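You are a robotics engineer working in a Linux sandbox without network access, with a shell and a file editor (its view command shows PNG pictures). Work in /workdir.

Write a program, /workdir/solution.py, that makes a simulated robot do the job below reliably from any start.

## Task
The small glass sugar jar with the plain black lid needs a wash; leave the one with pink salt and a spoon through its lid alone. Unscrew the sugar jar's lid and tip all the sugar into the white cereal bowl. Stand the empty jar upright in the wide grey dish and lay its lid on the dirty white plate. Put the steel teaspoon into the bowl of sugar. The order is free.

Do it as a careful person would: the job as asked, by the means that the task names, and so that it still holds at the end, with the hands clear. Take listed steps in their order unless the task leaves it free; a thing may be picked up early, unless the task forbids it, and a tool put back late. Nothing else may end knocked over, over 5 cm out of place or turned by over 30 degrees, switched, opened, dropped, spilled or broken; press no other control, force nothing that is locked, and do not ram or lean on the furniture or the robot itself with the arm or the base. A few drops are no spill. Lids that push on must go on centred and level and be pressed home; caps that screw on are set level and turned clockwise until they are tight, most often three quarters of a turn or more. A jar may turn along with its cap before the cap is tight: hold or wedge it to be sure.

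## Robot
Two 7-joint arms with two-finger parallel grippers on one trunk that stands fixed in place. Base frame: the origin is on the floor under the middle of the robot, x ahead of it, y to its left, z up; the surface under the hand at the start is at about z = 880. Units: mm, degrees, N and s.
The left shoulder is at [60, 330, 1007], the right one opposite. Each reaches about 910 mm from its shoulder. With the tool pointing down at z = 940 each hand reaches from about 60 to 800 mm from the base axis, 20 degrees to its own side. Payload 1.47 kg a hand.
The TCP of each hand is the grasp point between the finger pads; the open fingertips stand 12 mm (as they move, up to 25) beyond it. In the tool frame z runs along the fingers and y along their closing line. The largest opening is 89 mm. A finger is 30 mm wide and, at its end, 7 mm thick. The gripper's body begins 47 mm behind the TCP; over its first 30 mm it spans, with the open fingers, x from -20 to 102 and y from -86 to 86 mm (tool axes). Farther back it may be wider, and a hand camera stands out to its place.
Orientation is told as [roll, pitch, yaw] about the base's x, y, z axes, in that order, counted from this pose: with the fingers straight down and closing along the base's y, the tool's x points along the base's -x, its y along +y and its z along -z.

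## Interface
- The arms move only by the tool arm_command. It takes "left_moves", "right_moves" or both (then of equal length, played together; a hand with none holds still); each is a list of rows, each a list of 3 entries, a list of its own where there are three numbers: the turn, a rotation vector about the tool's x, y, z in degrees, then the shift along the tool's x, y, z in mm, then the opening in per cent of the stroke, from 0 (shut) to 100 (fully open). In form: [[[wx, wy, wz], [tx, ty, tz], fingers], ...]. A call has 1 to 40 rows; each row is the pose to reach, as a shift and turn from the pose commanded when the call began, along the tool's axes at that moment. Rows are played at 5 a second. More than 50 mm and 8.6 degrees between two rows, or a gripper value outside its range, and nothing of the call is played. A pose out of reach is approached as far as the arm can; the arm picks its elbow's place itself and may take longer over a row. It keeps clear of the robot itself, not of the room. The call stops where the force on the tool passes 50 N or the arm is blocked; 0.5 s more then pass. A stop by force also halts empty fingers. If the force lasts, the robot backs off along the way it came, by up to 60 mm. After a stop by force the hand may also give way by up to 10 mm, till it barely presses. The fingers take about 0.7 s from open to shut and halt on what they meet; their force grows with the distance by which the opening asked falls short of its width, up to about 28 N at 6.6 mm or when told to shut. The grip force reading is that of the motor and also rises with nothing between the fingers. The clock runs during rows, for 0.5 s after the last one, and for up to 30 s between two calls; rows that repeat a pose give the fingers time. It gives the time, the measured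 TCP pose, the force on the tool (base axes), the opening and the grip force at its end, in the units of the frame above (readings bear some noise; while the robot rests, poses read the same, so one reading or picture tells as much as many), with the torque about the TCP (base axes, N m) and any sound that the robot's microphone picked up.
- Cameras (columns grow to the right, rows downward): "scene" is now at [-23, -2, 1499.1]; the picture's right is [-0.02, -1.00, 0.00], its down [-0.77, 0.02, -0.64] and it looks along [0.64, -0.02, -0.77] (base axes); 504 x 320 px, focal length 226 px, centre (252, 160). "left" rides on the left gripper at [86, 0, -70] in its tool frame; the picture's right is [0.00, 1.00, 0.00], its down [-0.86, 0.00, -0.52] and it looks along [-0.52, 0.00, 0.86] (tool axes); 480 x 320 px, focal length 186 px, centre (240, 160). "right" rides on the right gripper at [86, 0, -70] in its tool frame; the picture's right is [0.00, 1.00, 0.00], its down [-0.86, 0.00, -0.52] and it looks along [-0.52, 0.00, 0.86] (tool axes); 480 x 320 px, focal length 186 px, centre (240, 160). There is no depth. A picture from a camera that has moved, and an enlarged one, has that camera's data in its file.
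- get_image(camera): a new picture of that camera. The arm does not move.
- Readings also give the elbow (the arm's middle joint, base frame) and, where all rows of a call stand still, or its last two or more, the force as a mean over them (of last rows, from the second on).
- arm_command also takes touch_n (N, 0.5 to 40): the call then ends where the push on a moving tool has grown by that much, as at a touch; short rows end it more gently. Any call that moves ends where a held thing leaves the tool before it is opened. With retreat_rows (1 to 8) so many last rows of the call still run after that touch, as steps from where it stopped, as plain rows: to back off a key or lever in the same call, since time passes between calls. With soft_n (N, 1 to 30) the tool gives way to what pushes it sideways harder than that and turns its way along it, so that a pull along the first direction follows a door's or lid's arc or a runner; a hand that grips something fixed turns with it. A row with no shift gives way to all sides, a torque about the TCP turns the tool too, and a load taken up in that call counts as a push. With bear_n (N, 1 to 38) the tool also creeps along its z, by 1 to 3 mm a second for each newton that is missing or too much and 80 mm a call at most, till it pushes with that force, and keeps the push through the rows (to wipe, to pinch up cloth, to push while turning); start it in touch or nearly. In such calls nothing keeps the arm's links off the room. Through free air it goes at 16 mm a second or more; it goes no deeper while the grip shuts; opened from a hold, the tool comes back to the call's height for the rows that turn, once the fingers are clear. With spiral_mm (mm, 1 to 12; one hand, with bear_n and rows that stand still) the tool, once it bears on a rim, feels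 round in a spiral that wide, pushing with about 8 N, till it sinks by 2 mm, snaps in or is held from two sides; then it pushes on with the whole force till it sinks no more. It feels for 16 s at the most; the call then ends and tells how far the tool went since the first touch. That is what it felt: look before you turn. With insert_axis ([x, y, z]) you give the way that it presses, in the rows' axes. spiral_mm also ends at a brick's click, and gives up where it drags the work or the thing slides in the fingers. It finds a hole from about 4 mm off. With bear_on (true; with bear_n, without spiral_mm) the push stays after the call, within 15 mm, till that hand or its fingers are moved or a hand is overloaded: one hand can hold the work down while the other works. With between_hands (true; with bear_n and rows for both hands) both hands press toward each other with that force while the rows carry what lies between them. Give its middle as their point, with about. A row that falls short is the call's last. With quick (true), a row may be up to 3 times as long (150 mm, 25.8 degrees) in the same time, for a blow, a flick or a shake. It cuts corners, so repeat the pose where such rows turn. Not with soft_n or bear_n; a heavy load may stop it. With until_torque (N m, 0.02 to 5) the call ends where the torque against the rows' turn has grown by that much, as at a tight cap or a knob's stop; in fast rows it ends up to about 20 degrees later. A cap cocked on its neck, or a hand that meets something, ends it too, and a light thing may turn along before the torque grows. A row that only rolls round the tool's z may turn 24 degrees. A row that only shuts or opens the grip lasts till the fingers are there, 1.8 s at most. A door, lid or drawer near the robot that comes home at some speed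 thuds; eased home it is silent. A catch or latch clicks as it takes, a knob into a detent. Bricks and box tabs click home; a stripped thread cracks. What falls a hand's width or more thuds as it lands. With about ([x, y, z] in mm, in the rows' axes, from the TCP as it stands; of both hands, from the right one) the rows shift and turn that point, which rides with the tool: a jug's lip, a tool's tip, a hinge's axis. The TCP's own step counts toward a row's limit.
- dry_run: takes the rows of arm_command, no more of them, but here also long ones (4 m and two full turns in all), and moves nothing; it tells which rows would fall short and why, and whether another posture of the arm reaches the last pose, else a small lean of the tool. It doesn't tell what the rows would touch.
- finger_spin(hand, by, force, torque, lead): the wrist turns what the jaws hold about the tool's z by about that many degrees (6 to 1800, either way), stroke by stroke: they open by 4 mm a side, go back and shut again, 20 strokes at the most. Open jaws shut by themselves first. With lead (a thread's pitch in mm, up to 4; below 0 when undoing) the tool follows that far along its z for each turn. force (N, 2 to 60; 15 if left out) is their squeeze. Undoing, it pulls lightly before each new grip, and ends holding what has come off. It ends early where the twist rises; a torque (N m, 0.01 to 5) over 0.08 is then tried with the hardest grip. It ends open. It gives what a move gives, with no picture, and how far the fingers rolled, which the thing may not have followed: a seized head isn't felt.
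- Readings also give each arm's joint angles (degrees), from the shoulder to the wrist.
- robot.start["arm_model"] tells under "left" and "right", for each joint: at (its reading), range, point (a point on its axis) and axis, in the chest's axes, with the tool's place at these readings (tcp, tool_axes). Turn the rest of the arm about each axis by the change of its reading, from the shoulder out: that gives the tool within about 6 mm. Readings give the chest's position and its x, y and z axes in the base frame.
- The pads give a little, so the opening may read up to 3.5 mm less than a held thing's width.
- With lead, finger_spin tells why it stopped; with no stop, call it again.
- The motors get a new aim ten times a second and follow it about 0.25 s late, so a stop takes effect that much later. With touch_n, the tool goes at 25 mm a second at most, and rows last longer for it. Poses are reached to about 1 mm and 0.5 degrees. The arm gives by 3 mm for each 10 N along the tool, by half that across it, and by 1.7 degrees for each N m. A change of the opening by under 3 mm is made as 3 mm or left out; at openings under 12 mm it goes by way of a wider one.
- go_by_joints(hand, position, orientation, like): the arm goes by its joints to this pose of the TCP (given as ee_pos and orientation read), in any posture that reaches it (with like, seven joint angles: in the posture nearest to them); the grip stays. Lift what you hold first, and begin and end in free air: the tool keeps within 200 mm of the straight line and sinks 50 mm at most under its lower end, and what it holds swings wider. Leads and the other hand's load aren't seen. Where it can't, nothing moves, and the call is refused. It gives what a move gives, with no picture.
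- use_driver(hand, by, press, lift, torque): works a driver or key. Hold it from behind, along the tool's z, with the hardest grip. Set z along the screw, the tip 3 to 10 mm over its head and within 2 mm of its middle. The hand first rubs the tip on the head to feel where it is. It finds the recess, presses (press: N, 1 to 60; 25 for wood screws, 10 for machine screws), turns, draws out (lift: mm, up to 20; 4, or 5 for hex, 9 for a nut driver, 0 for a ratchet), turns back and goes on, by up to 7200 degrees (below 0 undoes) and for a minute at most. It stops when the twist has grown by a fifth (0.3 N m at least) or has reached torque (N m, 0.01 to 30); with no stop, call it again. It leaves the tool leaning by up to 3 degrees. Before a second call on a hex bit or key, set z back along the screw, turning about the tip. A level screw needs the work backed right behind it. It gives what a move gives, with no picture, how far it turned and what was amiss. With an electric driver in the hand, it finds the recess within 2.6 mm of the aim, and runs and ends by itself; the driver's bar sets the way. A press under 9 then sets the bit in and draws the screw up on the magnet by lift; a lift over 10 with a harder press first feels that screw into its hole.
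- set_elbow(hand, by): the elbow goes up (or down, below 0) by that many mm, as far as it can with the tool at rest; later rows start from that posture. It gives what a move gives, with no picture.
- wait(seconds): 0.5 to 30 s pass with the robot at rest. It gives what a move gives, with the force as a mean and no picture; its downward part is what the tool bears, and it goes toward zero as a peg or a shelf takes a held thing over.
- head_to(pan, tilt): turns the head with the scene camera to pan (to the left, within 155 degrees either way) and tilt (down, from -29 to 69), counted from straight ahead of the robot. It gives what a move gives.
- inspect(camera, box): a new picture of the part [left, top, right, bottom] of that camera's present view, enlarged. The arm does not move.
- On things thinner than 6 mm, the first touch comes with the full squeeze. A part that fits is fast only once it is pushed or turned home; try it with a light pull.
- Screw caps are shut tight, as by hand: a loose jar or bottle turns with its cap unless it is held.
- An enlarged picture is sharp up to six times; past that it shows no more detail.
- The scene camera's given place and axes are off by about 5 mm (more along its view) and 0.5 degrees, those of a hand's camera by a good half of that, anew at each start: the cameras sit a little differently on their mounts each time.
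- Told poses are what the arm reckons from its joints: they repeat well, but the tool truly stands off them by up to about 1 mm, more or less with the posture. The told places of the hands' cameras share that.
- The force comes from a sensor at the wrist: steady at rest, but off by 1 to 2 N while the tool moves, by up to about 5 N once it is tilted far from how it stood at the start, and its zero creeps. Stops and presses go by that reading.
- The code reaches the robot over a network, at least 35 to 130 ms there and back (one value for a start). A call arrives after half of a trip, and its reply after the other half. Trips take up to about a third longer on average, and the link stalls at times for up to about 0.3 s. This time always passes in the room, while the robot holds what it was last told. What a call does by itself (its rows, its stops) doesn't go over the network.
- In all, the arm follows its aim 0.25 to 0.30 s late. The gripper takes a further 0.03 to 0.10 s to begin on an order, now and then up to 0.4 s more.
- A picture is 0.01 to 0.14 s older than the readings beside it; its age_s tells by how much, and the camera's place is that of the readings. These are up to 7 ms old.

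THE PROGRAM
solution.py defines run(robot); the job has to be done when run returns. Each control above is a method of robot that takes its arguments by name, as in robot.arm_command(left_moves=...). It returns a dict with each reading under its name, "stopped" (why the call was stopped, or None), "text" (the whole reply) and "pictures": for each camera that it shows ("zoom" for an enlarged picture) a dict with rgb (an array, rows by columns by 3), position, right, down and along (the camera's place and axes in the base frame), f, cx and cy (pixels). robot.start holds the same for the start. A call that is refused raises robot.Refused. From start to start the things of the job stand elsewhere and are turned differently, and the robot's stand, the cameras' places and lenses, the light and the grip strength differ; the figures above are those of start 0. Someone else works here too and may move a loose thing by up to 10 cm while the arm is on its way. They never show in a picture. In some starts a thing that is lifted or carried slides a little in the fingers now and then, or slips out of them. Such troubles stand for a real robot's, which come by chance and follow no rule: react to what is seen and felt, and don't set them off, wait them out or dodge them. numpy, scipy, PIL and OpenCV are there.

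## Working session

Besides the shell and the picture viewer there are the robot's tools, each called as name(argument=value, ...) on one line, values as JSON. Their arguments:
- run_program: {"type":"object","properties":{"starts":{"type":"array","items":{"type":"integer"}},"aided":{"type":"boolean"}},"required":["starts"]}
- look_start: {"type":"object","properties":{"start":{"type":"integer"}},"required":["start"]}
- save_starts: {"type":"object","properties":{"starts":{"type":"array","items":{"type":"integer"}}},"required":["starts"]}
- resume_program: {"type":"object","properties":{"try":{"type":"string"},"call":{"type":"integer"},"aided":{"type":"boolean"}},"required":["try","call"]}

Start 0 reads:
time_s: 0.0
left_ee_pos: [289.9, 136.4, 1275.6]
left_orientation: [0.0, -0.1, 0.0]
left_ft_force: [0.0, 0.0, 0.0]
left_ft_torque: [0.0, 0.0, 0.0]
left_width: 88.7
left_grip_force: 0.1
left_joint angles: [48.6, -19.6, -5.5, 83.1, -2.1, 116.4, -137.5]
left_elbow: [31.0, 369.9, 1301.0]
right_ee_pos: [297.6, -118.8, 1264.3]
right_orientation: [0.0, 0.0, -0.1]
right_ft_force: [0.0, 0.0, 0.0]
right_ft_torque: [0.0, 0.0, 0.0]
right_width: 88.7
right_grip_force: 0.1
right_joint angles: [44.3, -17.9, -1.8, 84.0, -0.6, 113.8, -137.6]
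right_elbow: [31.9, -359.0, 1301.9]
chest position: [0.0, 0.0, 1006.9]
chest axes: [[1.0, -0.0002, 0.0], [0.0002, 1.0, 0.0], [0.0, 0.0, 1.0]]
head pan, tilt: [-1.4, 50.2]
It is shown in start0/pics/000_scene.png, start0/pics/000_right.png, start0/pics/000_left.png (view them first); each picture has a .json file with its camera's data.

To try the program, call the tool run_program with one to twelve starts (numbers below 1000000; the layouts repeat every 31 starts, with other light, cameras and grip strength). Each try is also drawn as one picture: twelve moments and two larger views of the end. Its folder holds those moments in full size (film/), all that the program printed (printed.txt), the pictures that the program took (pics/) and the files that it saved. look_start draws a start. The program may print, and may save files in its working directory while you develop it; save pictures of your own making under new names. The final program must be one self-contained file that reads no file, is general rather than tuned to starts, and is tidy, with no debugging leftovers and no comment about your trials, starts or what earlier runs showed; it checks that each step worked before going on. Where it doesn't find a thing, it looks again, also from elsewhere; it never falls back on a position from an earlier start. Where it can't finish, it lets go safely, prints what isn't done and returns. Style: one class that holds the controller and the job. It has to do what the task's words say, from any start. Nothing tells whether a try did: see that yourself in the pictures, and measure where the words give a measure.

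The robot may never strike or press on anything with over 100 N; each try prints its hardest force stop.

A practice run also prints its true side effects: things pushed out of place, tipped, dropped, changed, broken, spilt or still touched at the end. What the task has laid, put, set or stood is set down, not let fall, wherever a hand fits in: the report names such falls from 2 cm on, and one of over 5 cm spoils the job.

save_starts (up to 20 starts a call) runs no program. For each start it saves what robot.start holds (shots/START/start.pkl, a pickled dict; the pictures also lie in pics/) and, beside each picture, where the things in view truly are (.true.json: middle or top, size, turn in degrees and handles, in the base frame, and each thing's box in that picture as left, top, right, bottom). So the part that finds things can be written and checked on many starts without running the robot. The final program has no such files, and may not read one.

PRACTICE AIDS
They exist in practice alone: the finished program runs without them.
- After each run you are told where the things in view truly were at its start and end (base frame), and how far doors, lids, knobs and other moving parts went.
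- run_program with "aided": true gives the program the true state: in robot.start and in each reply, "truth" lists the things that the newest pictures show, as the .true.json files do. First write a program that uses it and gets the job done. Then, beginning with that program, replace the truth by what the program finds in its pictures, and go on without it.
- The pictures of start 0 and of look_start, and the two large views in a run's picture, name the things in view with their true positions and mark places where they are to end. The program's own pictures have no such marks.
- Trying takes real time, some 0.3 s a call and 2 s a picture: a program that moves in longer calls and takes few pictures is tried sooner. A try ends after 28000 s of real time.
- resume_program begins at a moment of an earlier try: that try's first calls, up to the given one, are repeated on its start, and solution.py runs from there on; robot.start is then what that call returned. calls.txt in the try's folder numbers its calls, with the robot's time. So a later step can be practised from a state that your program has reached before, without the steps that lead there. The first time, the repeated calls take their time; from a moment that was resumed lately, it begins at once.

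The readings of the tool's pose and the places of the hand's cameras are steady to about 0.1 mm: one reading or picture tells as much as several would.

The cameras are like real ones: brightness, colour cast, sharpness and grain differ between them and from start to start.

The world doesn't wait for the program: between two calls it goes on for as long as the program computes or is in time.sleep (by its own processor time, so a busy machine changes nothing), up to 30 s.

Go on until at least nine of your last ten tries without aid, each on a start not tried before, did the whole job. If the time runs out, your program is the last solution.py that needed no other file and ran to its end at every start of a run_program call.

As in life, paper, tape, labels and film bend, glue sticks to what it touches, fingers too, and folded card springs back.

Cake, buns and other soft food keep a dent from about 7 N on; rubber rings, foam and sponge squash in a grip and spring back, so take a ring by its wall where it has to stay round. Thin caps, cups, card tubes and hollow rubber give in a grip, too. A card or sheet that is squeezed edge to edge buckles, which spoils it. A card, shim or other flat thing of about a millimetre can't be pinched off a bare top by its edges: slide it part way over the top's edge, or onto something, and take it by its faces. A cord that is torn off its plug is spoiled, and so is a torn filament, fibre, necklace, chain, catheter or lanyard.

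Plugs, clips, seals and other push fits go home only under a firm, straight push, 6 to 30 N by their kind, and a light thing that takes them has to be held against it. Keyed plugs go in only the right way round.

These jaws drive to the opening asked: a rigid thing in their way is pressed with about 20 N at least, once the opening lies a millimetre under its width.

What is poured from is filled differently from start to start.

```bash
cd /workdir; ls -laR . | head -50; cat start0/pics/*.json; nproc; free -g; python3 -V; pip list 2>/dev/null | head -50
```

```text
.:
total 16
drwxr-xr-x  4 agent agent 4096 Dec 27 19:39 .
drwxr-xr-x 22 root  root  4096 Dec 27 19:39 ..
drwxr-xr-x  2 agent agent 4096 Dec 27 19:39 pics
drwxr-xr-x  3 agent agent 4096 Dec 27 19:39 start0

./pics:
total 8
drwxr-xr-x 2 agent agent 4096 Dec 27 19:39 .
drwxr-xr-x 4 agent agent 4096 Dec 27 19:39 ..

./start0:
total 12
drwxr-xr-x 3 agent agent 4096 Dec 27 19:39 .
drwxr-xr-x 4 agent agent 4096 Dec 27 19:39 ..
drwxr-xr-x 2 agent agent 4096 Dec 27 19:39 pics

./start0/pics:
total 700
drwxr-xr-x 2 agent agent   4096 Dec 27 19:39 .
drwxr-xr-x 3 agent agent   4096 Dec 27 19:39 ..
-rw-r--r-- 1 agent agent    192 Jan  1  1970 000_left.json
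-rw-r--r-- 1 agent agent 207751 Jan  1  1970 000_left.png
-rw-r--r-- 1 agent agent    195 Jan  1  1970 000_right.json
-rw-r--r-- 1 agent agent 223576 Jan  1  1970 000_right.png
-rw-r--r-- 1 agent agent    196 Jan  1  1970 000_scene.json
-rw-r--r-- 1 agent agent 260776 Jan  1  1970 000_scene.png
{"position": [204.2, 137.1, 1345.7], "right": [0.0009, 1.0, 0.0003], "down": [0.8548, -0.0009, 0.519], "along": [0.519, -0.0002, -0.8548], "f": 186.4, "cx": 240.0, "cy": 160.0, "age_s": 0.037}{"position": [212.8, -117.8, 1335.3], "right": [0.002, 1.0, -0.0011], "down": [0.8557, -0.0012, 0.5176], "along": [0.5176, -0.0019, -0.8557], "f": 186.4, "cx": 240.0, "cy": 160.0, "age_s": 0.043}{"position": [-23.0, -2.0, 1499.1], "right": [-0.0246, -0.9997, 0.0], "down": [-0.7683, 0.0189, -0.6398], "along": [0.6396, -0.0157, -0.7685], "f": 225.7, "cx": 252.0, "cy": 160.0, "age_s": 0.037}2
               total        used        free      shared  buff/cache   available
Mem:               3           0           3           0           0           3
Swap:              0           0           0
Python 3.13.15
```

View /workdir/start0/pics/000_scene.png

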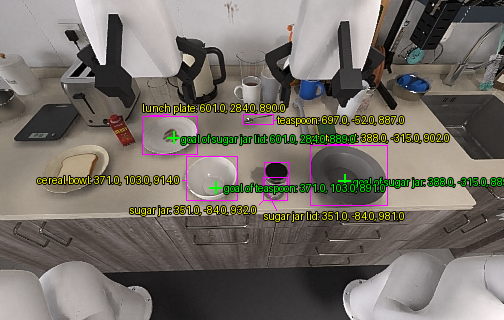

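View /workdir/start0/pics/000_right.png

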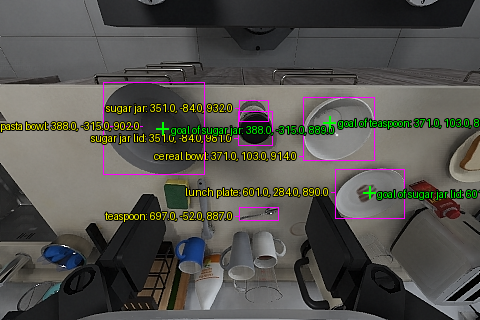

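View /workdir/start0/pics/000_left.png

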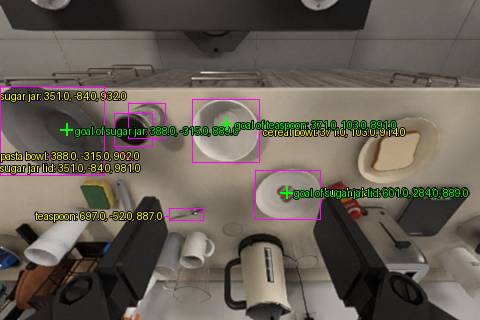

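save_starts(starts=[0,1,2,3,4,5,6,7,8,9,10,11,12,13,14,15,16,17,18,19])

```text
shots/0: start.pkl, pics/000_scene.true.json, pics/000_right.true.json, pics/000_left.true.json
shots/1: start.pkl, pics/000_scene.true.json, pics/000_right.true.json, pics/000_left.true.json
shots/2: start.pkl, pics/000_scene.true.json, pics/000_right.true.json, pics/000_left.true.json
shots/3: start.pkl, pics/000_scene.true.json, pics/000_right.true.json, pics/000_left.true.json
shots/4: start.pkl, pics/000_scene.true.json, pics/000_right.true.json, pics/000_left.true.json
shots/5: start.pkl, pics/000_scene.true.json, pics/000_right.true.json, pics/000_left.true.json
shots/6: start.pkl, pics/000_scene.true.json, pics/000_right.true.json, pics/000_left.true.json
shots/7: start.pkl, pics/000_scene.true.json, pics/000_right.true.json, pics/000_left.true.json
shots/8: start.pkl, pics/000_scene.true.json, pics/000_right.true.json, pics/000_left.true.json
shots/9: start.pkl, pics/000_scene.true.json, pics/000_right.true.json, pics/000_left.true.json
shots/10: start.pkl, pics/000_scene.true.json, pics/000_right.true.json, pics/000_left.true.json
shots/11: start.pkl, pics/000_scene.true.json, pics/000_right.true.json, pics/000_left.true.json
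shots/12: start.pkl, pics/000_scene.true.json, pics/000_right.true.json, pics/000_left.true.json
shots/13: start.pkl, pics/000_scene.true.json, pics/000_right.true.json, pics/000_left.true.json
shots/14: start.pkl, pics/000_scene.true.json, pics/000_right.true.json, pics/000_left.true.json
shots/15: start.pkl, pics/000_scene.true.json, pics/000_right.true.json, pics/000_left.true.json
shots/16: start.pkl, pics/000_scene.true.json, pics/000_right.true.json, pics/000_left.true.json
shots/17: start.pkl, pics/000_scene.true.json, pics/000_right.true.json, pics/000_left.true.json
shots/18: start.pkl, pics/000_scene.true.json, pics/000_right.true.json, pics/000_left.true.json
shots/19: start.pkl, pics/000_scene.true.json, pics/000_right.true.json, pics/000_left.true.json
```

save_starts(starts=[20,21,22,23,24,25,26,27,28,29,30,31,32,33,34,35,36,37,38,39])

```text
shots/20: start.pkl, pics/000_scene.true.json, pics/000_right.true.json, pics/000_left.true.json
shots/21: start.pkl, pics/000_scene.true.json, pics/000_right.true.json, pics/000_left.true.json
shots/22: start.pkl, pics/000_scene.true.json, pics/000_right.true.json, pics/000_left.true.json
shots/23: start.pkl, pics/000_scene.true.json, pics/000_right.true.json, pics/000_left.true.json
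shots/24: start.pkl, pics/000_scene.true.json, pics/000_right.true.json, pics/000_left.true.json
shots/25: start.pkl, pics/000_scene.true.json, pics/000_right.true.json, pics/000_left.true.json
shots/26: start.pkl, pics/000_scene.true.json, pics/000_right.true.json, pics/000_left.true.json
shots/27: start.pkl, pics/000_scene.true.json, pics/000_right.true.json, pics/000_left.true.json
shots/28: start.pkl, pics/000_scene.true.json, pics/000_right.true.json, pics/000_left.true.json
shots/29: start.pkl, pics/000_scene.true.json, pics/000_right.true.json, pics/000_left.true.json
shots/30: start.pkl, pics/000_scene.true.json, pics/000_right.true.json, pics/000_left.true.json
shots/31: start.pkl, pics/000_scene.true.json, pics/000_right.true.json, pics/000_left.true.json
shots/32: start.pkl, pics/000_scene.true.json, pics/000_right.true.json, pics/000_left.true.json
shots/33: start.pkl, pics/000_scene.true.json, pics/000_right.true.json, pics/000_left.true.json
shots/34: start.pkl, pics/000_scene.true.json, pics/000_right.true.json, pics/000_left.true.json
shots/35: start.pkl, pics/000_scene.true.json, pics/000_right.true.json, pics/000_left.true.json
shots/36: start.pkl, pics/000_scene.true.json, pics/000_right.true.json, pics/000_left.true.json
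shots/37: start.pkl, pics/000_scene.true.json, pics/000_right.true.json, pics/000_left.true.json
shots/38: start.pkl, pics/000_scene.true.json, pics/000_right.true.json, pics/000_left.true.json
shots/39: start.pkl, pics/000_scene.true.json, pics/000_right.true.json, pics/000_left.true.json
```

```bash
cd /workdir; ls shots/0 shots/0/pics; cat shots/0/pics/000_scene.true.json; python3 -c "
import pickle
d=pickle.load(open('shots/0/start.pkl','rb'))
for k,v in d.items():
    if k=='pictures':
        for c,p in v.items(): print(c,{a:(b.shape if a=='rgb' else b) for a,b in p.items()})
    else: print(k,repr(v))
"; python3 -c "
import numpy,scipy,cv2,PIL;print(numpy.__version__,scipy.__version__,cv2.__version__,PIL.__version__)
"; python3 -c "import matplotlib"; python3 -c "import sklearn"; python3 -c "import torch"; which gcc g++
```

```text
shots/0:
pics
start.pkl

shots/0/pics:
000_left.json
000_left.png
000_left.true.json
000_right.json
000_right.png
000_right.true.json
000_scene.json
000_scene.png
000_scene.true.json
{"time_s": 0.0, "things": [{"name": "sugar jar", "centre": [351.0, -84.0, 932.0], "size": [66.0, 66.0, 105.0], "yaw": 153.0, "tilt": 0, "foot_top_z": [880.0, 985.0], "box": [263, 177, 287, 200]}, {"name": "cereal bowl", "centre": [371.0, 103.0, 914.0], "size": [150.0, 148.0, 68.0], "yaw": -64.0, "tilt": 0, "foot_top_z": [880.0, 948.0], "box": [186, 156, 237, 200]}, {"name": "pasta bowl", "centre": [388.0, -315.0, 902.0], "size": [230.0, 226.0, 45.0], "yaw": -170.0, "tilt": 0, "foot_top_z": [880.0, 925.0], "box": [310, 145, 387, 205]}, {"name": "sugar jar lid", "centre": [351.0, -84.0, 981.0], "size": [68.0, 68.0, 20.0], "yaw": 153.0, "tilt": 0, "foot_top_z": [971.0, 991.0], "box": [264, 162, 289, 185]}, {"name": "lunch plate", "centre": [601.0, 284.0, 890.0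], "size": [200.0, 197.0, 20.0], "yaw": -6.0, "tilt": 0, "foot_top_z": [880.0, 900.0], "box": [142, 116, 197, 154]}, {"name": "teaspoon", "centre": [697.0, -52.0, 887.0], "size": [140.0, 29.0, 14.0], "yaw": 115.0, "tilt": 0, "foot_top_z": [880.0, 894.0], "handles": [[705.0, -70.0, 887.0]], "box": [243, 114, 273, 124]}]}stopped None
text 'time_s: 0.0\nleft_ee_pos: [289.9, 136.4, 1275.6]\nleft_orientation: [0.0, -0.1, 0.0]\nleft_ft_force: [0.0, 0.0, 0.0]\nleft_ft_torque: [0.0, 0.0, 0.0]\nleft_width: 88.7\nleft_grip_force: 0.1\nleft_joint angles: [48.6, -19.6, -5.5, 83.1, -2.1, 116.4, -137.5]\nleft_elbow: [31.0, 369.9, 1301.0]\nright_ee_pos: [297.6, -118.8, 1264.3]\nright_orientation: [0.0, 0.0, -0.1]\nright_ft_force: [0.0, 0.0, 0.0]\nright_ft_torque: [0.0, 0.0, 0.0]\nright_width: 88.7\nright_grip_force: 0.1\nright_joint angles: [44.3, -17.9, -1.8, 84.0, -0.6, 113.8, -137.6]\nright_elbow: [31.9, -359.0, 1301.9]\nchest position: [0.0, 0.0, 1006.9]\nchest axes: [[1.0, -0.0002, 0.0], [0.0002, 1.0, 0.0], [0.0, 0.0, 1.0]]\nhead pan, tilt: [-1.4, 50.2]'
time_s 0.0
left_ee_pos [289.9, 136.4, 1275.6]
left_orientation [0.0, -0.1, 0.0]
left_ft_force [0.0, 0.0, 0.0]
left_ft_torque [0.0, 0.0, 0.0]
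left_width 88.7
left_grip_force 0.1
left_joint angles [48.6, -19.6, -5.5, 83.1, -2.1, 116.4, -137.5]
left_elbow [31.0, 369.9, 1301.0]
right_ee_pos [297.6, -118.8, 1264.3]
right_orientation [0.0, 0.0, -0.1]
right_ft_force [0.0, 0.0, 0.0]
right_ft_torque [0.0, 0.0, 0.0]
right_width 88.7
right_grip_force 0.1
right_joint angles [44.3, -17.9, -1.8, 84.0, -0.6, 113.8, -137.6]
right_elbow [31.9, -359.0, 1301.9]
chest position [0.0, 0.0, 1006.9]
chest axes [[1.0, -0.0002, 0.0], [0.0002, 1.0, 0.0], [0.0, 0.0, 1.0]]
head pan, tilt [-1.4, 50.2]
scene {'position': array([ -23. ,   -2. , 1499.1]), 'right': array([-0.0246, -0.9997,  0.    ]), 'down': array([-0.7683,  0.0189, -0.6398]), 'along': array([ 0.6396, -0.0157, -0.7685]), 'f': 225.7, 'cx': 252.0, 'cy': 160.0, 'age_s': 0.037, 'rgb': (320, 504, 3)}
right {'position': array([ 212.8, -117.8, 1335.3]), 'right': array([ 0.002 ,  1.    , -0.0011]), 'down': array([ 0.8557, -0.0012,  0.5176]), 'along': array([ 0.5176, -0.0019, -0.8557]), 'f': 186.4, 'cx': 240.0, 'cy': 160.0, 'age_s': 0.043, 'rgb': (320, 480, 3)}
left {'position': array([ 204.2,  137.1, 1345.7]), 'right': array([9.e-04, 1.e+00, 3.e-04]), 'down': array([ 0.8548, -0.0009,  0.519 ]), 'along': array([ 5.190e-01, -2.000e-04, -8.548e-01]), 'f': 186.4, 'cx': 240.0, 'cy': 160.0, 'age_s': 0.037, 'rgb': (320, 480, 3)}
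arm_model {'left': {'at': [48.64, -19.58, -5.46, 83.08, -2.14, 116.37, -137.46], 'range': [[-175.0, 175.0], [-116.0, 118.0], [-175.0, 175.0], [-3.0, 181.0], [-175.0, 175.0], [-95.0, 178.0], [-175.0, 175.0]], 'point': [[60.0, 330.0, 0.0], [60.0, 330.0, 0.0], [-4.9, 403.7, 276.1], [31.4, 370.1, 293.6], [233.8, 187.8, 515.2], [233.8, 187.8, 515.2], [289.9, 136.5, 418.3]], 'axis': [[0.0, 0.0, -1.0], [0.7506, 0.6607, 0.0], [0.2215, -0.2516, -0.9422], [0.688, 0.7251, -0.0319], [-0.6594, 0.6061, -0.4447], [0.6762, 0.7368, 0.0015], [-0.0015, -0.0007, 1.0]], 'slides': [False, False, False, False, False, False, False], 'tcp': [290.1, 136.6, 268.5], 'tool_axes': [[-1.0, 0.0002, -0.0015], [0.0002, 1.0, 0.0007], [0.0015, 0.0007, -1.0]]}, 'right': {'at': [44.28, -17.87, -1.79, 84.05, -0.64, 113.84, -137.62], 'range': [[-175.0, 175.0], [-116.0, 118.0], [-175.0, 175.0], [-3.0, 181.0], [-175.0, 175.0], [-95.0, 178.0], [-175.0, 175.0]], 'point': [[60.0, -330.0, 0.0], [60.0, -330.0, 0.0], [-4.4, -392.8, 278.9], [32.5, -359.1, 295.0], [241.5, -169.8, 504.2], [241.5, -169.8, 504.2], [297.8, -118.7, 407.1]], 'axis': [[0.0, 0.0, 1.0], [-0.6982, 0.7159, 0.0], [-0.2197, -0.2143, 0.9517], [-0.6766, 0.7363, 0.0096], [0.6763, 0.6161, 0.4039], [-0.6733, 0.7394, -0.0006], [0.0001, -0.0008, -1.0]], 'slides': [False, False, False, False, False, False, False], 'tcp': [297.8, -118.8, 257.4], 'tool_axes': [[-1.0, 0.001, -0.0001], [0.001, 1.0, -0.0008], [0.0001, -0.0008, -1.0]]}}
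2.3.5 1.16.1 4.12.0 12.3.0Traceback (most recent call last):
  File "<string>", line 1, in <module>
    import matplotlib
ModuleNotFoundError: No module named 'matplotlib'
Traceback (most recent call last):
  File "<string>", line 1, in <module>
    import sklearn
ModuleNotFoundError: No module named 'sklearn'
Traceback (most recent call last):
  File "<string>", line 1, in <module>
    import torch
ModuleNotFoundError: No module named 'torch'
which: no gcc in (/usr/local/sbin:/usr/local/bin:/usr/sbin:/usr/bin:/sbin:/bin)
which: no g++ in (/usr/local/sbin:/usr/local/bin:/usr/sbin:/usr/bin:/sbin:/bin)
```

```bash
cd /workdir; mkdir -p dev; cat > dev/summ.py <<'E'
import pickle,json,numpy as np
for s in range(40):
    d=pickle.load(open(f'shots/{s}/start.pkl','rb'))
    T={}
    for c in ['scene','left','right']:
        for t in json.load(open(f'shots/{s}/pics/000_{c}.true.json'))['things']: T[t['name']]=t
    o=f"{s:2d} "
    for n in ['sugar jar','cereal bowl','pasta bowl','lunch plate','teaspoon']:
        t=T.get(n)
        if t: o+=f"{n[:3]}({t['centre'][0]:4.0f},{t['centre'][1]:5.0f}) "+(f"yaw {t['yaw']:5.0f}" if n=='teaspoon' else '')
        else: o+=n+' none '
    print(o, 'z',T['sugar jar']['foot_top_z'], [T[n]['size'][0] for n in ['sugar jar','sugar jar lid','cereal bowl','pasta bowl','lunch plate','teaspoon'] if n in T], set(T)-{'sugar jar','sugar jar lid','cereal bowl','pasta bowl','lunch plate','teaspoon'}, d['head pan, tilt'])
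E
python3 dev/summ.py
cat > dev/mont.py <<'E'
import pickle,sys,numpy as np,cv2
def mont(ims,cols):
    h=max(i.shape[0] for i in ims);w=max(i.shape[1] for i in ims)
    rows=(len(ims)+cols-1)//cols
    M=np.zeros((rows*h,cols*w,3),np.uint8)
    for k,i in enumerate(ims): M[k//cols*h:k//cols*h+i.shape[0],k%cols*w:k%cols*w+i.shape[1]]=i
    return M
if __name__=='__main__':
    cam=sys.argv[1];ss=[int(a) for a in sys.argv[2:]]
    ims=[]
    for s in ss:
        d=pickle.load(open(f'shots/{s}/start.pkl','rb'))
        im=d['pictures'][cam]['rgb'][:,:,::-1].copy()
        im=cv2.resize(im,None,fx=1.3,fy=1.3,interpolation=cv2.INTER_CUBIC)
        cv2.putText(im,str(s),(5,20),0,0.7,(0,255,255),2);ims.append(im)
    cv2.imwrite('/tmp/m.png',mont(ims,3))
E
python3 dev/mont.py scene 0 1 2 3 4 5 6 7 8
```

```text
 0 sug( 351,  -84) cer( 371,  103) pas( 388, -315) lun( 601,  284) tea( 697,  -52) yaw   115 z [880.0, 985.0] [66.0, 68.0, 150.0, 230.0, 200.0, 140.0] set() [-1.4, 50.2]
 1 sug( 607,  -54) cer( 316,  156) pas( 351, -406) lun( 593,  208) tea( 604, -167) yaw   175 z [880.0, 985.0] [66.0, 68.0, 150.0, 230.0, 200.0, 140.0] {'plastic beaker', 'lid', 'dish brush', 'sponge'} [-12.8, 53.2]
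 2 sug( 677,   38) cer( 424,  248) pas( 383, -297) lun( 655,  300) tea( 661, -109) yaw    -6 z [880.0, 985.0] [66.0, 68.0, 150.0, 230.0, 200.0, 140.0] {'sponge'} [1.9, 54.2]
 3 sug( 631,  -77) cer( 408,  107) pas( 527, -548) lun( 660,  165) tea( 653, -180) yaw  -178 z [880.0, 985.0] [66.0, 68.0, 150.0, 230.0, 200.0, 140.0] {'lid'} [-16.4, 47.2]
 4 sug( 294, -153) cer( 476,  -91) pas( 341, -376) lun( 547,  165) tea( 623, -137) yaw  -106 z [880.0, 985.0] [66.0, 68.0, 150.0, 230.0, 200.0, 140.0] {'lid'} [-24.3, 53.0]
 5 sug( 468,   -6) cer( 628,   11) pas( 451, -431) lun( 705,  250) tea( 700, -147) yaw    29 z [880.0, 985.0] [66.0, 68.0, 150.0, 230.0, 200.0, 140.0] set() [-13.5, 40.7]
 6 sug( 335, -144) cer( 380,   55) pas( 378, -343) lun( 598,  232) tea( 554,  -58) yaw   -84 z [880.0, 985.0] [66.0, 68.0, 150.0, 230.0, 200.0, 140.0] set() [-14.5, 63.4]
 7 sug( 551,   94) cer( 458,  313) pas( 470, -270) lun( 725,  236) tea( 717,  -32) yaw   157 z [880.0, 985.0] [66.0, 68.0, 150.0, 230.0, 200.0, 140.0] {'sponge'} [-2.6, 46.1]
 8 sug( 620,  -96) cer( 459,  116) pas( 464, -447) lun( 722,  260) tea( 680, -172) yaw     2 z [880.0, 985.0] [66.0, 68.0, 150.0, 230.0, 200.0, 140.0] {'lid', 'sponge'} [-5.5, 53.1]
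 9 sug( 482, -200) cer( 577,   52) pas( 498, -588) lun( 705,  250) tea( 745,  -77) yaw  -126 z [880.0, 985.0] [66.0, 68.0, 150.0, 230.0, 200.0, 140.0] set() [-4.4, 38.1]
10 sug( 528,   34) cer( 465,  253) pas( 441, -250) lun( 697,  277) tea( 656,  -24) yaw   -58 z [880.0, 985.0] [66.0, 68.0, 150.0, 230.0, 200.0, 140.0] set() [-8.7, 47.0]
11 sug( 362,  -35) cer( 384,  145) pas( 479, -575) lun( 625,  172) tea( 677,  -82) yaw    63 z [880.0, 985.0] [66.0, 68.0, 150.0, 230.0, 200.0, 140.0] set() [-17.6, 51.9]
12 sug( 562, -144) cer( 520,   16) pas( 470, -370) lun( 705,  250) tea( 680, -163) yaw  -130 z [880.0, 985.0] [66.0, 68.0, 150.0, 230.0, 200.0, 140.0] set() [-14.1, 42.3]
13 sug( 439, -113) cer( 713,  -53) pas( 495, -548) lun( 755,  200) tea( 758, -219) yaw   178 z [880.0, 985.0] [66.0, 68.0, 150.0, 230.0, 200.0, 140.0] {'lid'} [-24.1, 39.3]
14 sug( 388, -167) cer( 385,  221) pas( 358, -464) lun( 605,  250) tea( 531,  -22) yaw  -105 z [880.0, 985.0] [66.0, 68.0, 150.0, 230.0, 200.0, 140.0] {'sponge', 'plastic beaker', 'lid', 'juice box'} [-11.4, 49.5]
15 sug( 421,  -80) cer( 687,  -86) pas( 457, -436) lun( 604,  153) tea( 639, -233) yaw   167 z [880.0, 985.0] [66.0, 68.0, 150.0, 230.0, 200.0, 140.0] set() [-23.9, 52.5]
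16 sug( 549,   61) cer( 320,  257) pas( 354, -453) lun( 605,  300) tea( 622,  -61) yaw   -76 z [880.0, 985.0] [66.0, 68.0, 150.0, 230.0, 200.0, 140.0] {'plastic beaker', 'sponge'} [-11.9, 51.2]
17 sug( 415, -138) cer( 417,  156) pas( 450, -580) lun( 705,  250) tea( 718, -139) yaw    13 z [880.0, 985.0] [66.0, 68.0, 150.0, 230.0, 200.0, 140.0] set() [-19.6, 56.7]
18 sug( 345, -175) cer( 591,   53) pas( 408, -529) lun( 655,  250) tea( 570, -152) yaw   120 z [880.0, 985.0] [66.0, 68.0, 150.0, 230.0, 200.0, 140.0] {'lid'} [-14.9, 40.8]
19 sug( 449,  -82) cer( 598, -105) pas( 505, -658) lun( 747,  172) tea( 783,  -65) yaw   -22 z [880.0, 985.0] [66.0, 68.0, 150.0, 230.0, 200.0, 140.0] set() [-22.9, 52.1]
20 sug( 287, -113) cer( 347,   71) pas( 340, -383) lun( 605,  300) tea( 557, -125) yaw   149 z [880.0, 985.0] [66.0, 68.0, 150.0, 230.0, 200.0, 140.0] {'lid'} [-11.2, 48.9]
21 sug( 365,  -28) cer( 594,  112) pas( 424, -508) lun( 614,  343) tea( 680,  -72) yaw    46 z [880.0, 985.0] [66.0, 68.0, 150.0, 230.0, 200.0, 140.0] {'sponge'} [-13.7, 42.4]
22 sug( 404, -132) cer( 523,   38) pas( 454, -454) lun( 705,  250) tea( 675, -102) yaw   -69 z [880.0, 985.0] [66.0, 68.0, 150.0, 230.0, 200.0, 140.0] set() [-21.8, 40.4]
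23 sug( 466,  -67) cer( 509,  173) pas( 489, -420) lun( 755,  250) tea( 721,  -80) yaw    95 z [880.0, 985.0] [66.0, 68.0, 150.0, 230.0, 200.0, 140.0] set() [-4.3, 42.1]
24 sug( 558, -133) cer( 405,  -78) pas( 398, -549) lun( 605,  250) tea( 580, -222) yaw     2 z [880.0, 985.0] [66.0, 68.0, 150.0, 230.0, 200.0, 140.0] {'sponge'} [-20.0, 53.3]
25 sug( 332,  -95) cer( 535,   68) pas( 420, -320) lun( 655,  300) tea( 631,  -69) yaw   -14 z [880.0, 985.0] [66.0, 68.0, 150.0, 230.0, 200.0, 140.0] {'lid'} [-15.5, 60.8]
26 sug( 303,  -10) cer( 511,   95) pas( 435, -436) lun( 512,  318) tea( 635,  -53) yaw     1 z [880.0, 985.0] [66.0, 68.0, 150.0, 230.0, 200.0, 140.0] {'lid', 'sponge'} [-10.2, 44.8]
27 sug( 505,  329) cer( 242,  537) pas( 832,   38) lun( 357,  781) tea( 667,  507) yaw   -33 z [880.0, 985.0] [66.0, 68.0, 150.0, 230.0, 200.0, 140.0] set() [34.8, 42.5]
28 sug( 456,  -65) cer( 744,    6) pas( 479, -403) lun( 752,  221) tea( 705, -216) yaw     4 z [880.0, 985.0] [66.0, 68.0, 150.0, 230.0, 200.0, 140.0] set() [-13.3, 44.0]
29 sug( 449, -300) cer( 467,   63) pas( 491, -533) lun( 685,  197) tea( 661, -111) yaw   153 z [880.0, 985.0] [66.0, 68.0, 150.0, 230.0, 200.0, 140.0] set() [-12.1, 45.2]
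30 sug( 322, -111) cer( 315,   64) pas( 324, -385) lun( 568,  179) tea( 614, -227) yaw    25 z [880.0, 985.0] [66.0, 68.0, 150.0, 230.0, 200.0, 140.0] {'kettle lid', 'kettle switch', 'lid', 'juice box'} [-12.5, 55.0]
31 sug( 351,  -84) cer( 371,  103) pas( 388, -315) lun( 601,  284) tea( 697,  -52) yaw   115 z [880.0, 985.0] [66.0, 68.0, 150.0, 230.0, 200.0, 140.0] {'lid', 'sponge'} [-11.7, 44.7]
32 sug( 607,  -54) cer( 316,  156) pas( 351, -406) lun( 593,  208) tea( 604, -167) yaw   175 z [880.0, 985.0] [66.0, 68.0, 150.0, 230.0, 200.0, 140.0] {'lid', 'sponge'} [-14.5, 46.3]
33 sug( 677,   38) cer( 424,  248) pas( 383, -297) lun( 655,  300) tea( 661, -109) yaw    -6 z [880.0, 985.0] [66.0, 68.0, 150.0, 230.0, 200.0, 140.0] {'lid', 'juice box'} [-4.7, 56.8]
34 sug( 631,  -77) cer( 408,  107) pas( 527, -548) lun( 660,  165) tea( 653, -180) yaw  -178 z [880.0, 985.0] [66.0, 68.0, 150.0, 230.0, 200.0, 140.0] set() [-15.6, 56.0]
35 sug( 294, -153) cer( 476,  -91) pas( 341, -376) lun( 547,  165) tea( 623, -137) yaw  -106 z [880.0, 985.0] [66.0, 68.0, 150.0, 230.0, 200.0, 140.0] {'kettle lid', 'kettle switch', 'lid', 'juice box'} [-14.0, 47.4]
36 sug( 468,   -6) cer( 628,   11) pas( 451, -431) lun( 705,  250) tea( 700, -147) yaw    29 z [880.0, 985.0] [66.0, 68.0, 150.0, 230.0, 200.0, 140.0] set() [-9.8, 40.7]
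37 sug( 335, -144) cer( 380,   55) pas( 378, -343) lun( 598,  232) tea( 554,  -58) yaw   -84 z [880.0, 985.0] [66.0, 68.0, 150.0, 230.0, 200.0, 140.0] set() [-5.8, 61.2]
38 sug( 551,   94) cer( 458,  313) pas( 470, -270) lun( 725,  236) tea( 717,  -32) yaw   157 z [880.0, 985.0] [66.0, 68.0, 150.0, 230.0, 200.0, 140.0] set() [4.4, 40.9]
39 sug( 620,  -96) cer( 459,  116) pas( 464, -447) lun( 722,  260) tea( 680, -172) yaw     2 z [880.0, 985.0] [66.0, 68.0, 150.0, 230.0, 200.0, 140.0] set() [-13.6, 51.2]
```

View /tmp/m.png

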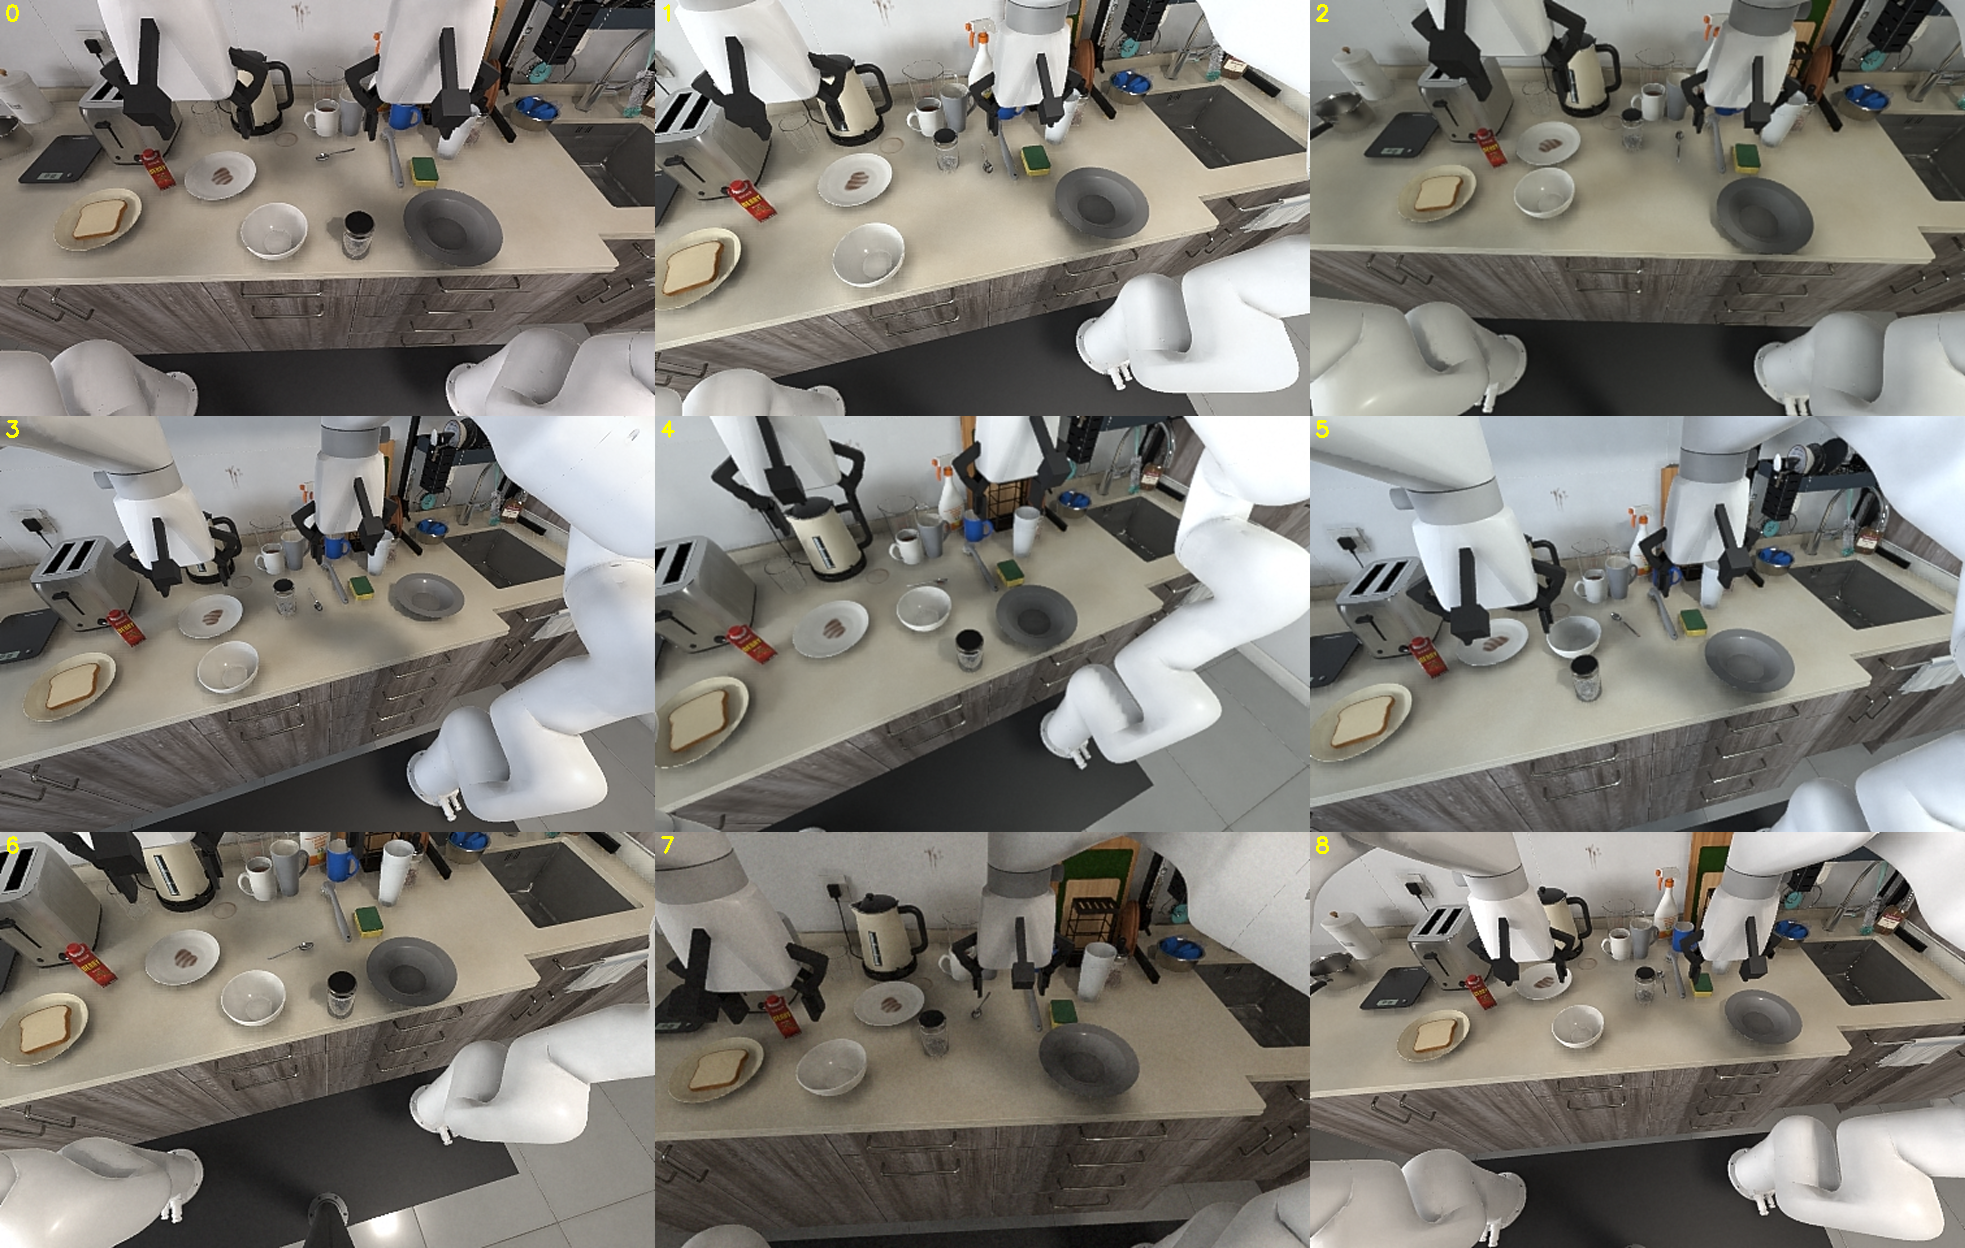

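```bash
cd /workdir; python3 dev/mont.py scene 27 9 13 19 26 29 30 15 12; cat shots/30/pics/000_*.true.json | python3 -c "
import sys,re
print(sys.stdin.read().replace('{\"name','\n{\"name'))"
```

```text
{"time_s": 0.0, "things": [
{"name": "sugar jar", "centre": [322.0, -111.0, 932.0], "size": [66.0, 66.0, 105.0], "yaw": 157.0, "tilt": 0, "foot_top_z": [880.0, 985.0], "box": [135, 0, 168, 38]}, 
{"name": "cereal bowl", "centre": [315.0, 64.0, 914.0], "size": [150.0, 148.0, 68.0], "yaw": 173.0, "tilt": 0, "foot_top_z": [880.0, 948.0], "box": [197, 0, 296, 60]}, 
{"name": "pasta bowl", "centre": [324.0, -385.0, 902.0], "size": [230.0, 226.0, 45.0], "yaw": -93.0, "tilt": 0, "foot_top_z": [880.0, 925.0], "box": [0, 0, 52, 87]}, 
{"name": "sugar jar lid", "centre": [322.0, -111.0, 981.0], "size": [68.0, 68.0, 20.0], "yaw": 157.0, "tilt": 0, "foot_top_z": [971.0, 991.0], "box": [93, 0, 149, 36]}, 
{"name": "lunch plate", "centre": [568.0, 179.0, 890.0], "size": [200.0, 197.0, 20.0], "yaw": 1.0, "tilt": 0, "foot_top_z": [880.0, 900.0], "box": [250, 100, 334, 175]}, 
{"name": "teaspoon", "centre": [614.0, -227.0, 887.0], "size": [140.0, 29.0, 14.0], "yaw": 25.0, "tilt": 0, "foot_top_z": [880.0, 894.0], "handles": [[596.0, -236.0, 887.0]], "box": [114, 132, 151, 176]}, 
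{"name": "lid", "centre": [530.0, 338.0, 996.0], "size": [27.0, 27.0, 11.0], "yaw": -60.0, "tilt": 0, "foot_top_z": [990.0, 1001.0], "box": [380, 139, 399, 153]}, 
{"name": "kettle lid", "centre": [841.0, 114.0, 1095.0], "handles": [[840.0, 131.0, 1118.0]], "moves": "turns", "axis": [1.0, 0.0, 0.0], "pivot": [840.0, 56.0, 1095.0], "now": -0.0, "shut_open": [0.0, 82.0], "box": [239, 272, 288, 298]}, 
{"name": "juice box", "centre": [530.0, 338.0, 939.0], "size": [48.0, 38.0, 118.0], "yaw": -60.0, "tilt": 0, "foot_top_z": [880.0, 998.0], "box": [347, 115, 401, 156]}, 
{"name": "kettle switch", "centre": [743.0, 62.0, 918.0], "handles": [[739.0, 60.0, 922.0]], "moves": "turns", "axis": [0.5, -0.87, 0.0], "pivot": [777.0, 82.0, 918.0], "now": 0.0, "shut_open": [0.0, 14.0], "box": [236, 196, 250, 209]}]}{"time_s": 0.0, "things": [
{"name": "sugar jar", "centre": [322.0, -111.0, 932.0], "size": [66.0, 66.0, 105.0], "yaw": 157.0, "tilt": 0, "foot_top_z": [880.0, 985.0], "box": [269, 71, 296, 99]}, 
{"name": "cereal bowl", "centre": [315.0, 64.0, 914.0], "size": [150.0, 148.0, 68.0], "yaw": 173.0, "tilt": 0, "foot_top_z": [880.0, 948.0], "box": [334, 45, 414, 122]}, 
{"name": "pasta bowl", "centre": [324.0, -385.0, 902.0], "size": [230.0, 226.0, 45.0], "yaw": -93.0, "tilt": 0, "foot_top_z": [880.0, 925.0], "box": [107, 27, 215, 138]}, 
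{"name": "sugar jar lid", "centre": [322.0, -111.0, 981.0], "size": [68.0, 68.0, 20.0], "yaw": 157.0, "tilt": 0, "foot_top_z": [971.0, 991.0], "box": [275, 75, 311, 112]}, 
{"name": "lunch plate", "centre": [568.0, 179.0, 890.0], "size": [200.0, 197.0, 20.0], "yaw": 1.0, "tilt": 0, "foot_top_z": [880.0, 900.0], "box": [337, 143, 408, 198]}, 
{"name": "teaspoon", "centre": [614.0, -227.0, 887.0], "size": [140.0, 29.0, 14.0], "yaw": 25.0, "tilt": 0, "foot_top_z": [880.0, 894.0], "handles": [[596.0, -236.0, 887.0]], "box": [225, 166, 247, 199]}, 
{"name": "lid", "centre": [530.0, 338.0, 996.0], "size": [27.0, 27.0, 11.0], "yaw": -60.0, "tilt": 0, "foot_top_z": [990.0, 1001.0], "box": [456, 177, 473, 188]}, 
{"name": "kettle lid", "centre": [841.0, 114.0, 1095.0], "handles": [[840.0, 131.0, 1118.0]], "moves": "turns", "axis": [1.0, 0.0, 0.0], "pivot": [840.0, 56.0, 1095.0], "now": -0.0, "shut_open": [0.0, 82.0], "box": [332, 289, 346, 300]}, 
{"name": "juice box", "centre": [530.0, 338.0, 939.0], "size": [48.0, 38.0, 118.0], "yaw": -60.0, "tilt": 0, "foot_top_z": [880.0, 998.0], "box": [417, 151, 473, 188]}, 
{"name": "kettle switch", "centre": [743.0, 62.0, 918.0], "handles": [[739.0, 60.0, 922.0]], "moves": "turns", "axis": [0.5, -0.87, 0.0], "pivot": [777.0, 82.0, 918.0], "now": 0.0, "shut_open": [0.0, 14.0]}]}{"time_s": 0.0, "things": [
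{"name": "sugar jar", "centre": [322.0, -111.0, 932.0], "size": [66.0, 66.0, 105.0], "yaw": 157.0, "tilt": 0, "foot_top_z": [880.0, 985.0], "box": [248, 164, 273, 187]}, 
{"name": "cereal bowl", "centre": [315.0, 64.0, 914.0], "size": [150.0, 148.0, 68.0], "yaw": 173.0, "tilt": 0, "foot_top_z": [880.0, 948.0], "box": [164, 155, 223, 208]}, 
{"name": "pasta bowl", "centre": [324.0, -385.0, 902.0], "size": [230.0, 226.0, 45.0], "yaw": -93.0, "tilt": 0, "foot_top_z": [880.0, 925.0], "box": [313, 121, 396, 186]}, 
{"name": "sugar jar lid", "centre": [322.0, -111.0, 981.0], "size": [68.0, 68.0, 20.0], "yaw": 157.0, "tilt": 0, "foot_top_z": [971.0, 991.0], "box": [247, 145, 274, 170]}, 
{"name": "lunch plate", "centre": [568.0, 179.0, 890.0], "size": [200.0, 197.0, 20.0], "yaw": 1.0, "tilt": 0, "foot_top_z": [880.0, 900.0], "box": [122, 106, 185, 152]}, 
{"name": "teaspoon", "centre": [614.0, -227.0, 887.0], "size": [140.0, 29.0, 14.0], "yaw": 25.0, "tilt": 0, "foot_top_z": [880.0, 894.0], "handles": [[596.0, -236.0, 887.0]], "box": [259, 90, 286, 114]}, 
{"name": "lid", "centre": [530.0, 338.0, 996.0], "size": [27.0, 27.0, 11.0], "yaw": -60.0, "tilt": 0, "foot_top_z": [990.0, 1001.0], "box": [77, 119, 89, 128]}, 
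{"name": "kettle lid", "centre": [841.0, 114.0, 1095.0], "handles": [[840.0, 131.0, 1118.0]], "moves": "turns", "axis": [1.0, 0.0, 0.0], "pivot": [840.0, 56.0, 1095.0], "now": -0.0, "shut_open": [0.0, 82.0], "box": [139, 15, 174, 32]}, 
{"name": "juice box", "centre": [530.0, 338.0, 939.0], "size": [48.0, 38.0, 118.0], "yaw": -60.0, "tilt": 0, "foot_top_z": [880.0, 998.0], "box": [74, 119, 112, 156]}, 
{"name": "kettle switch", "centre": [743.0, 62.0, 918.0], "handles": [[739.0, 60.0, 922.0]], "moves": "turns", "axis": [0.5, -0.87, 0.0], "pivot": [777.0, 82.0, 918.0], "now": 0.0, "shut_open": [0.0, 14.0], "box": [179, 78, 191, 87]}]}
```

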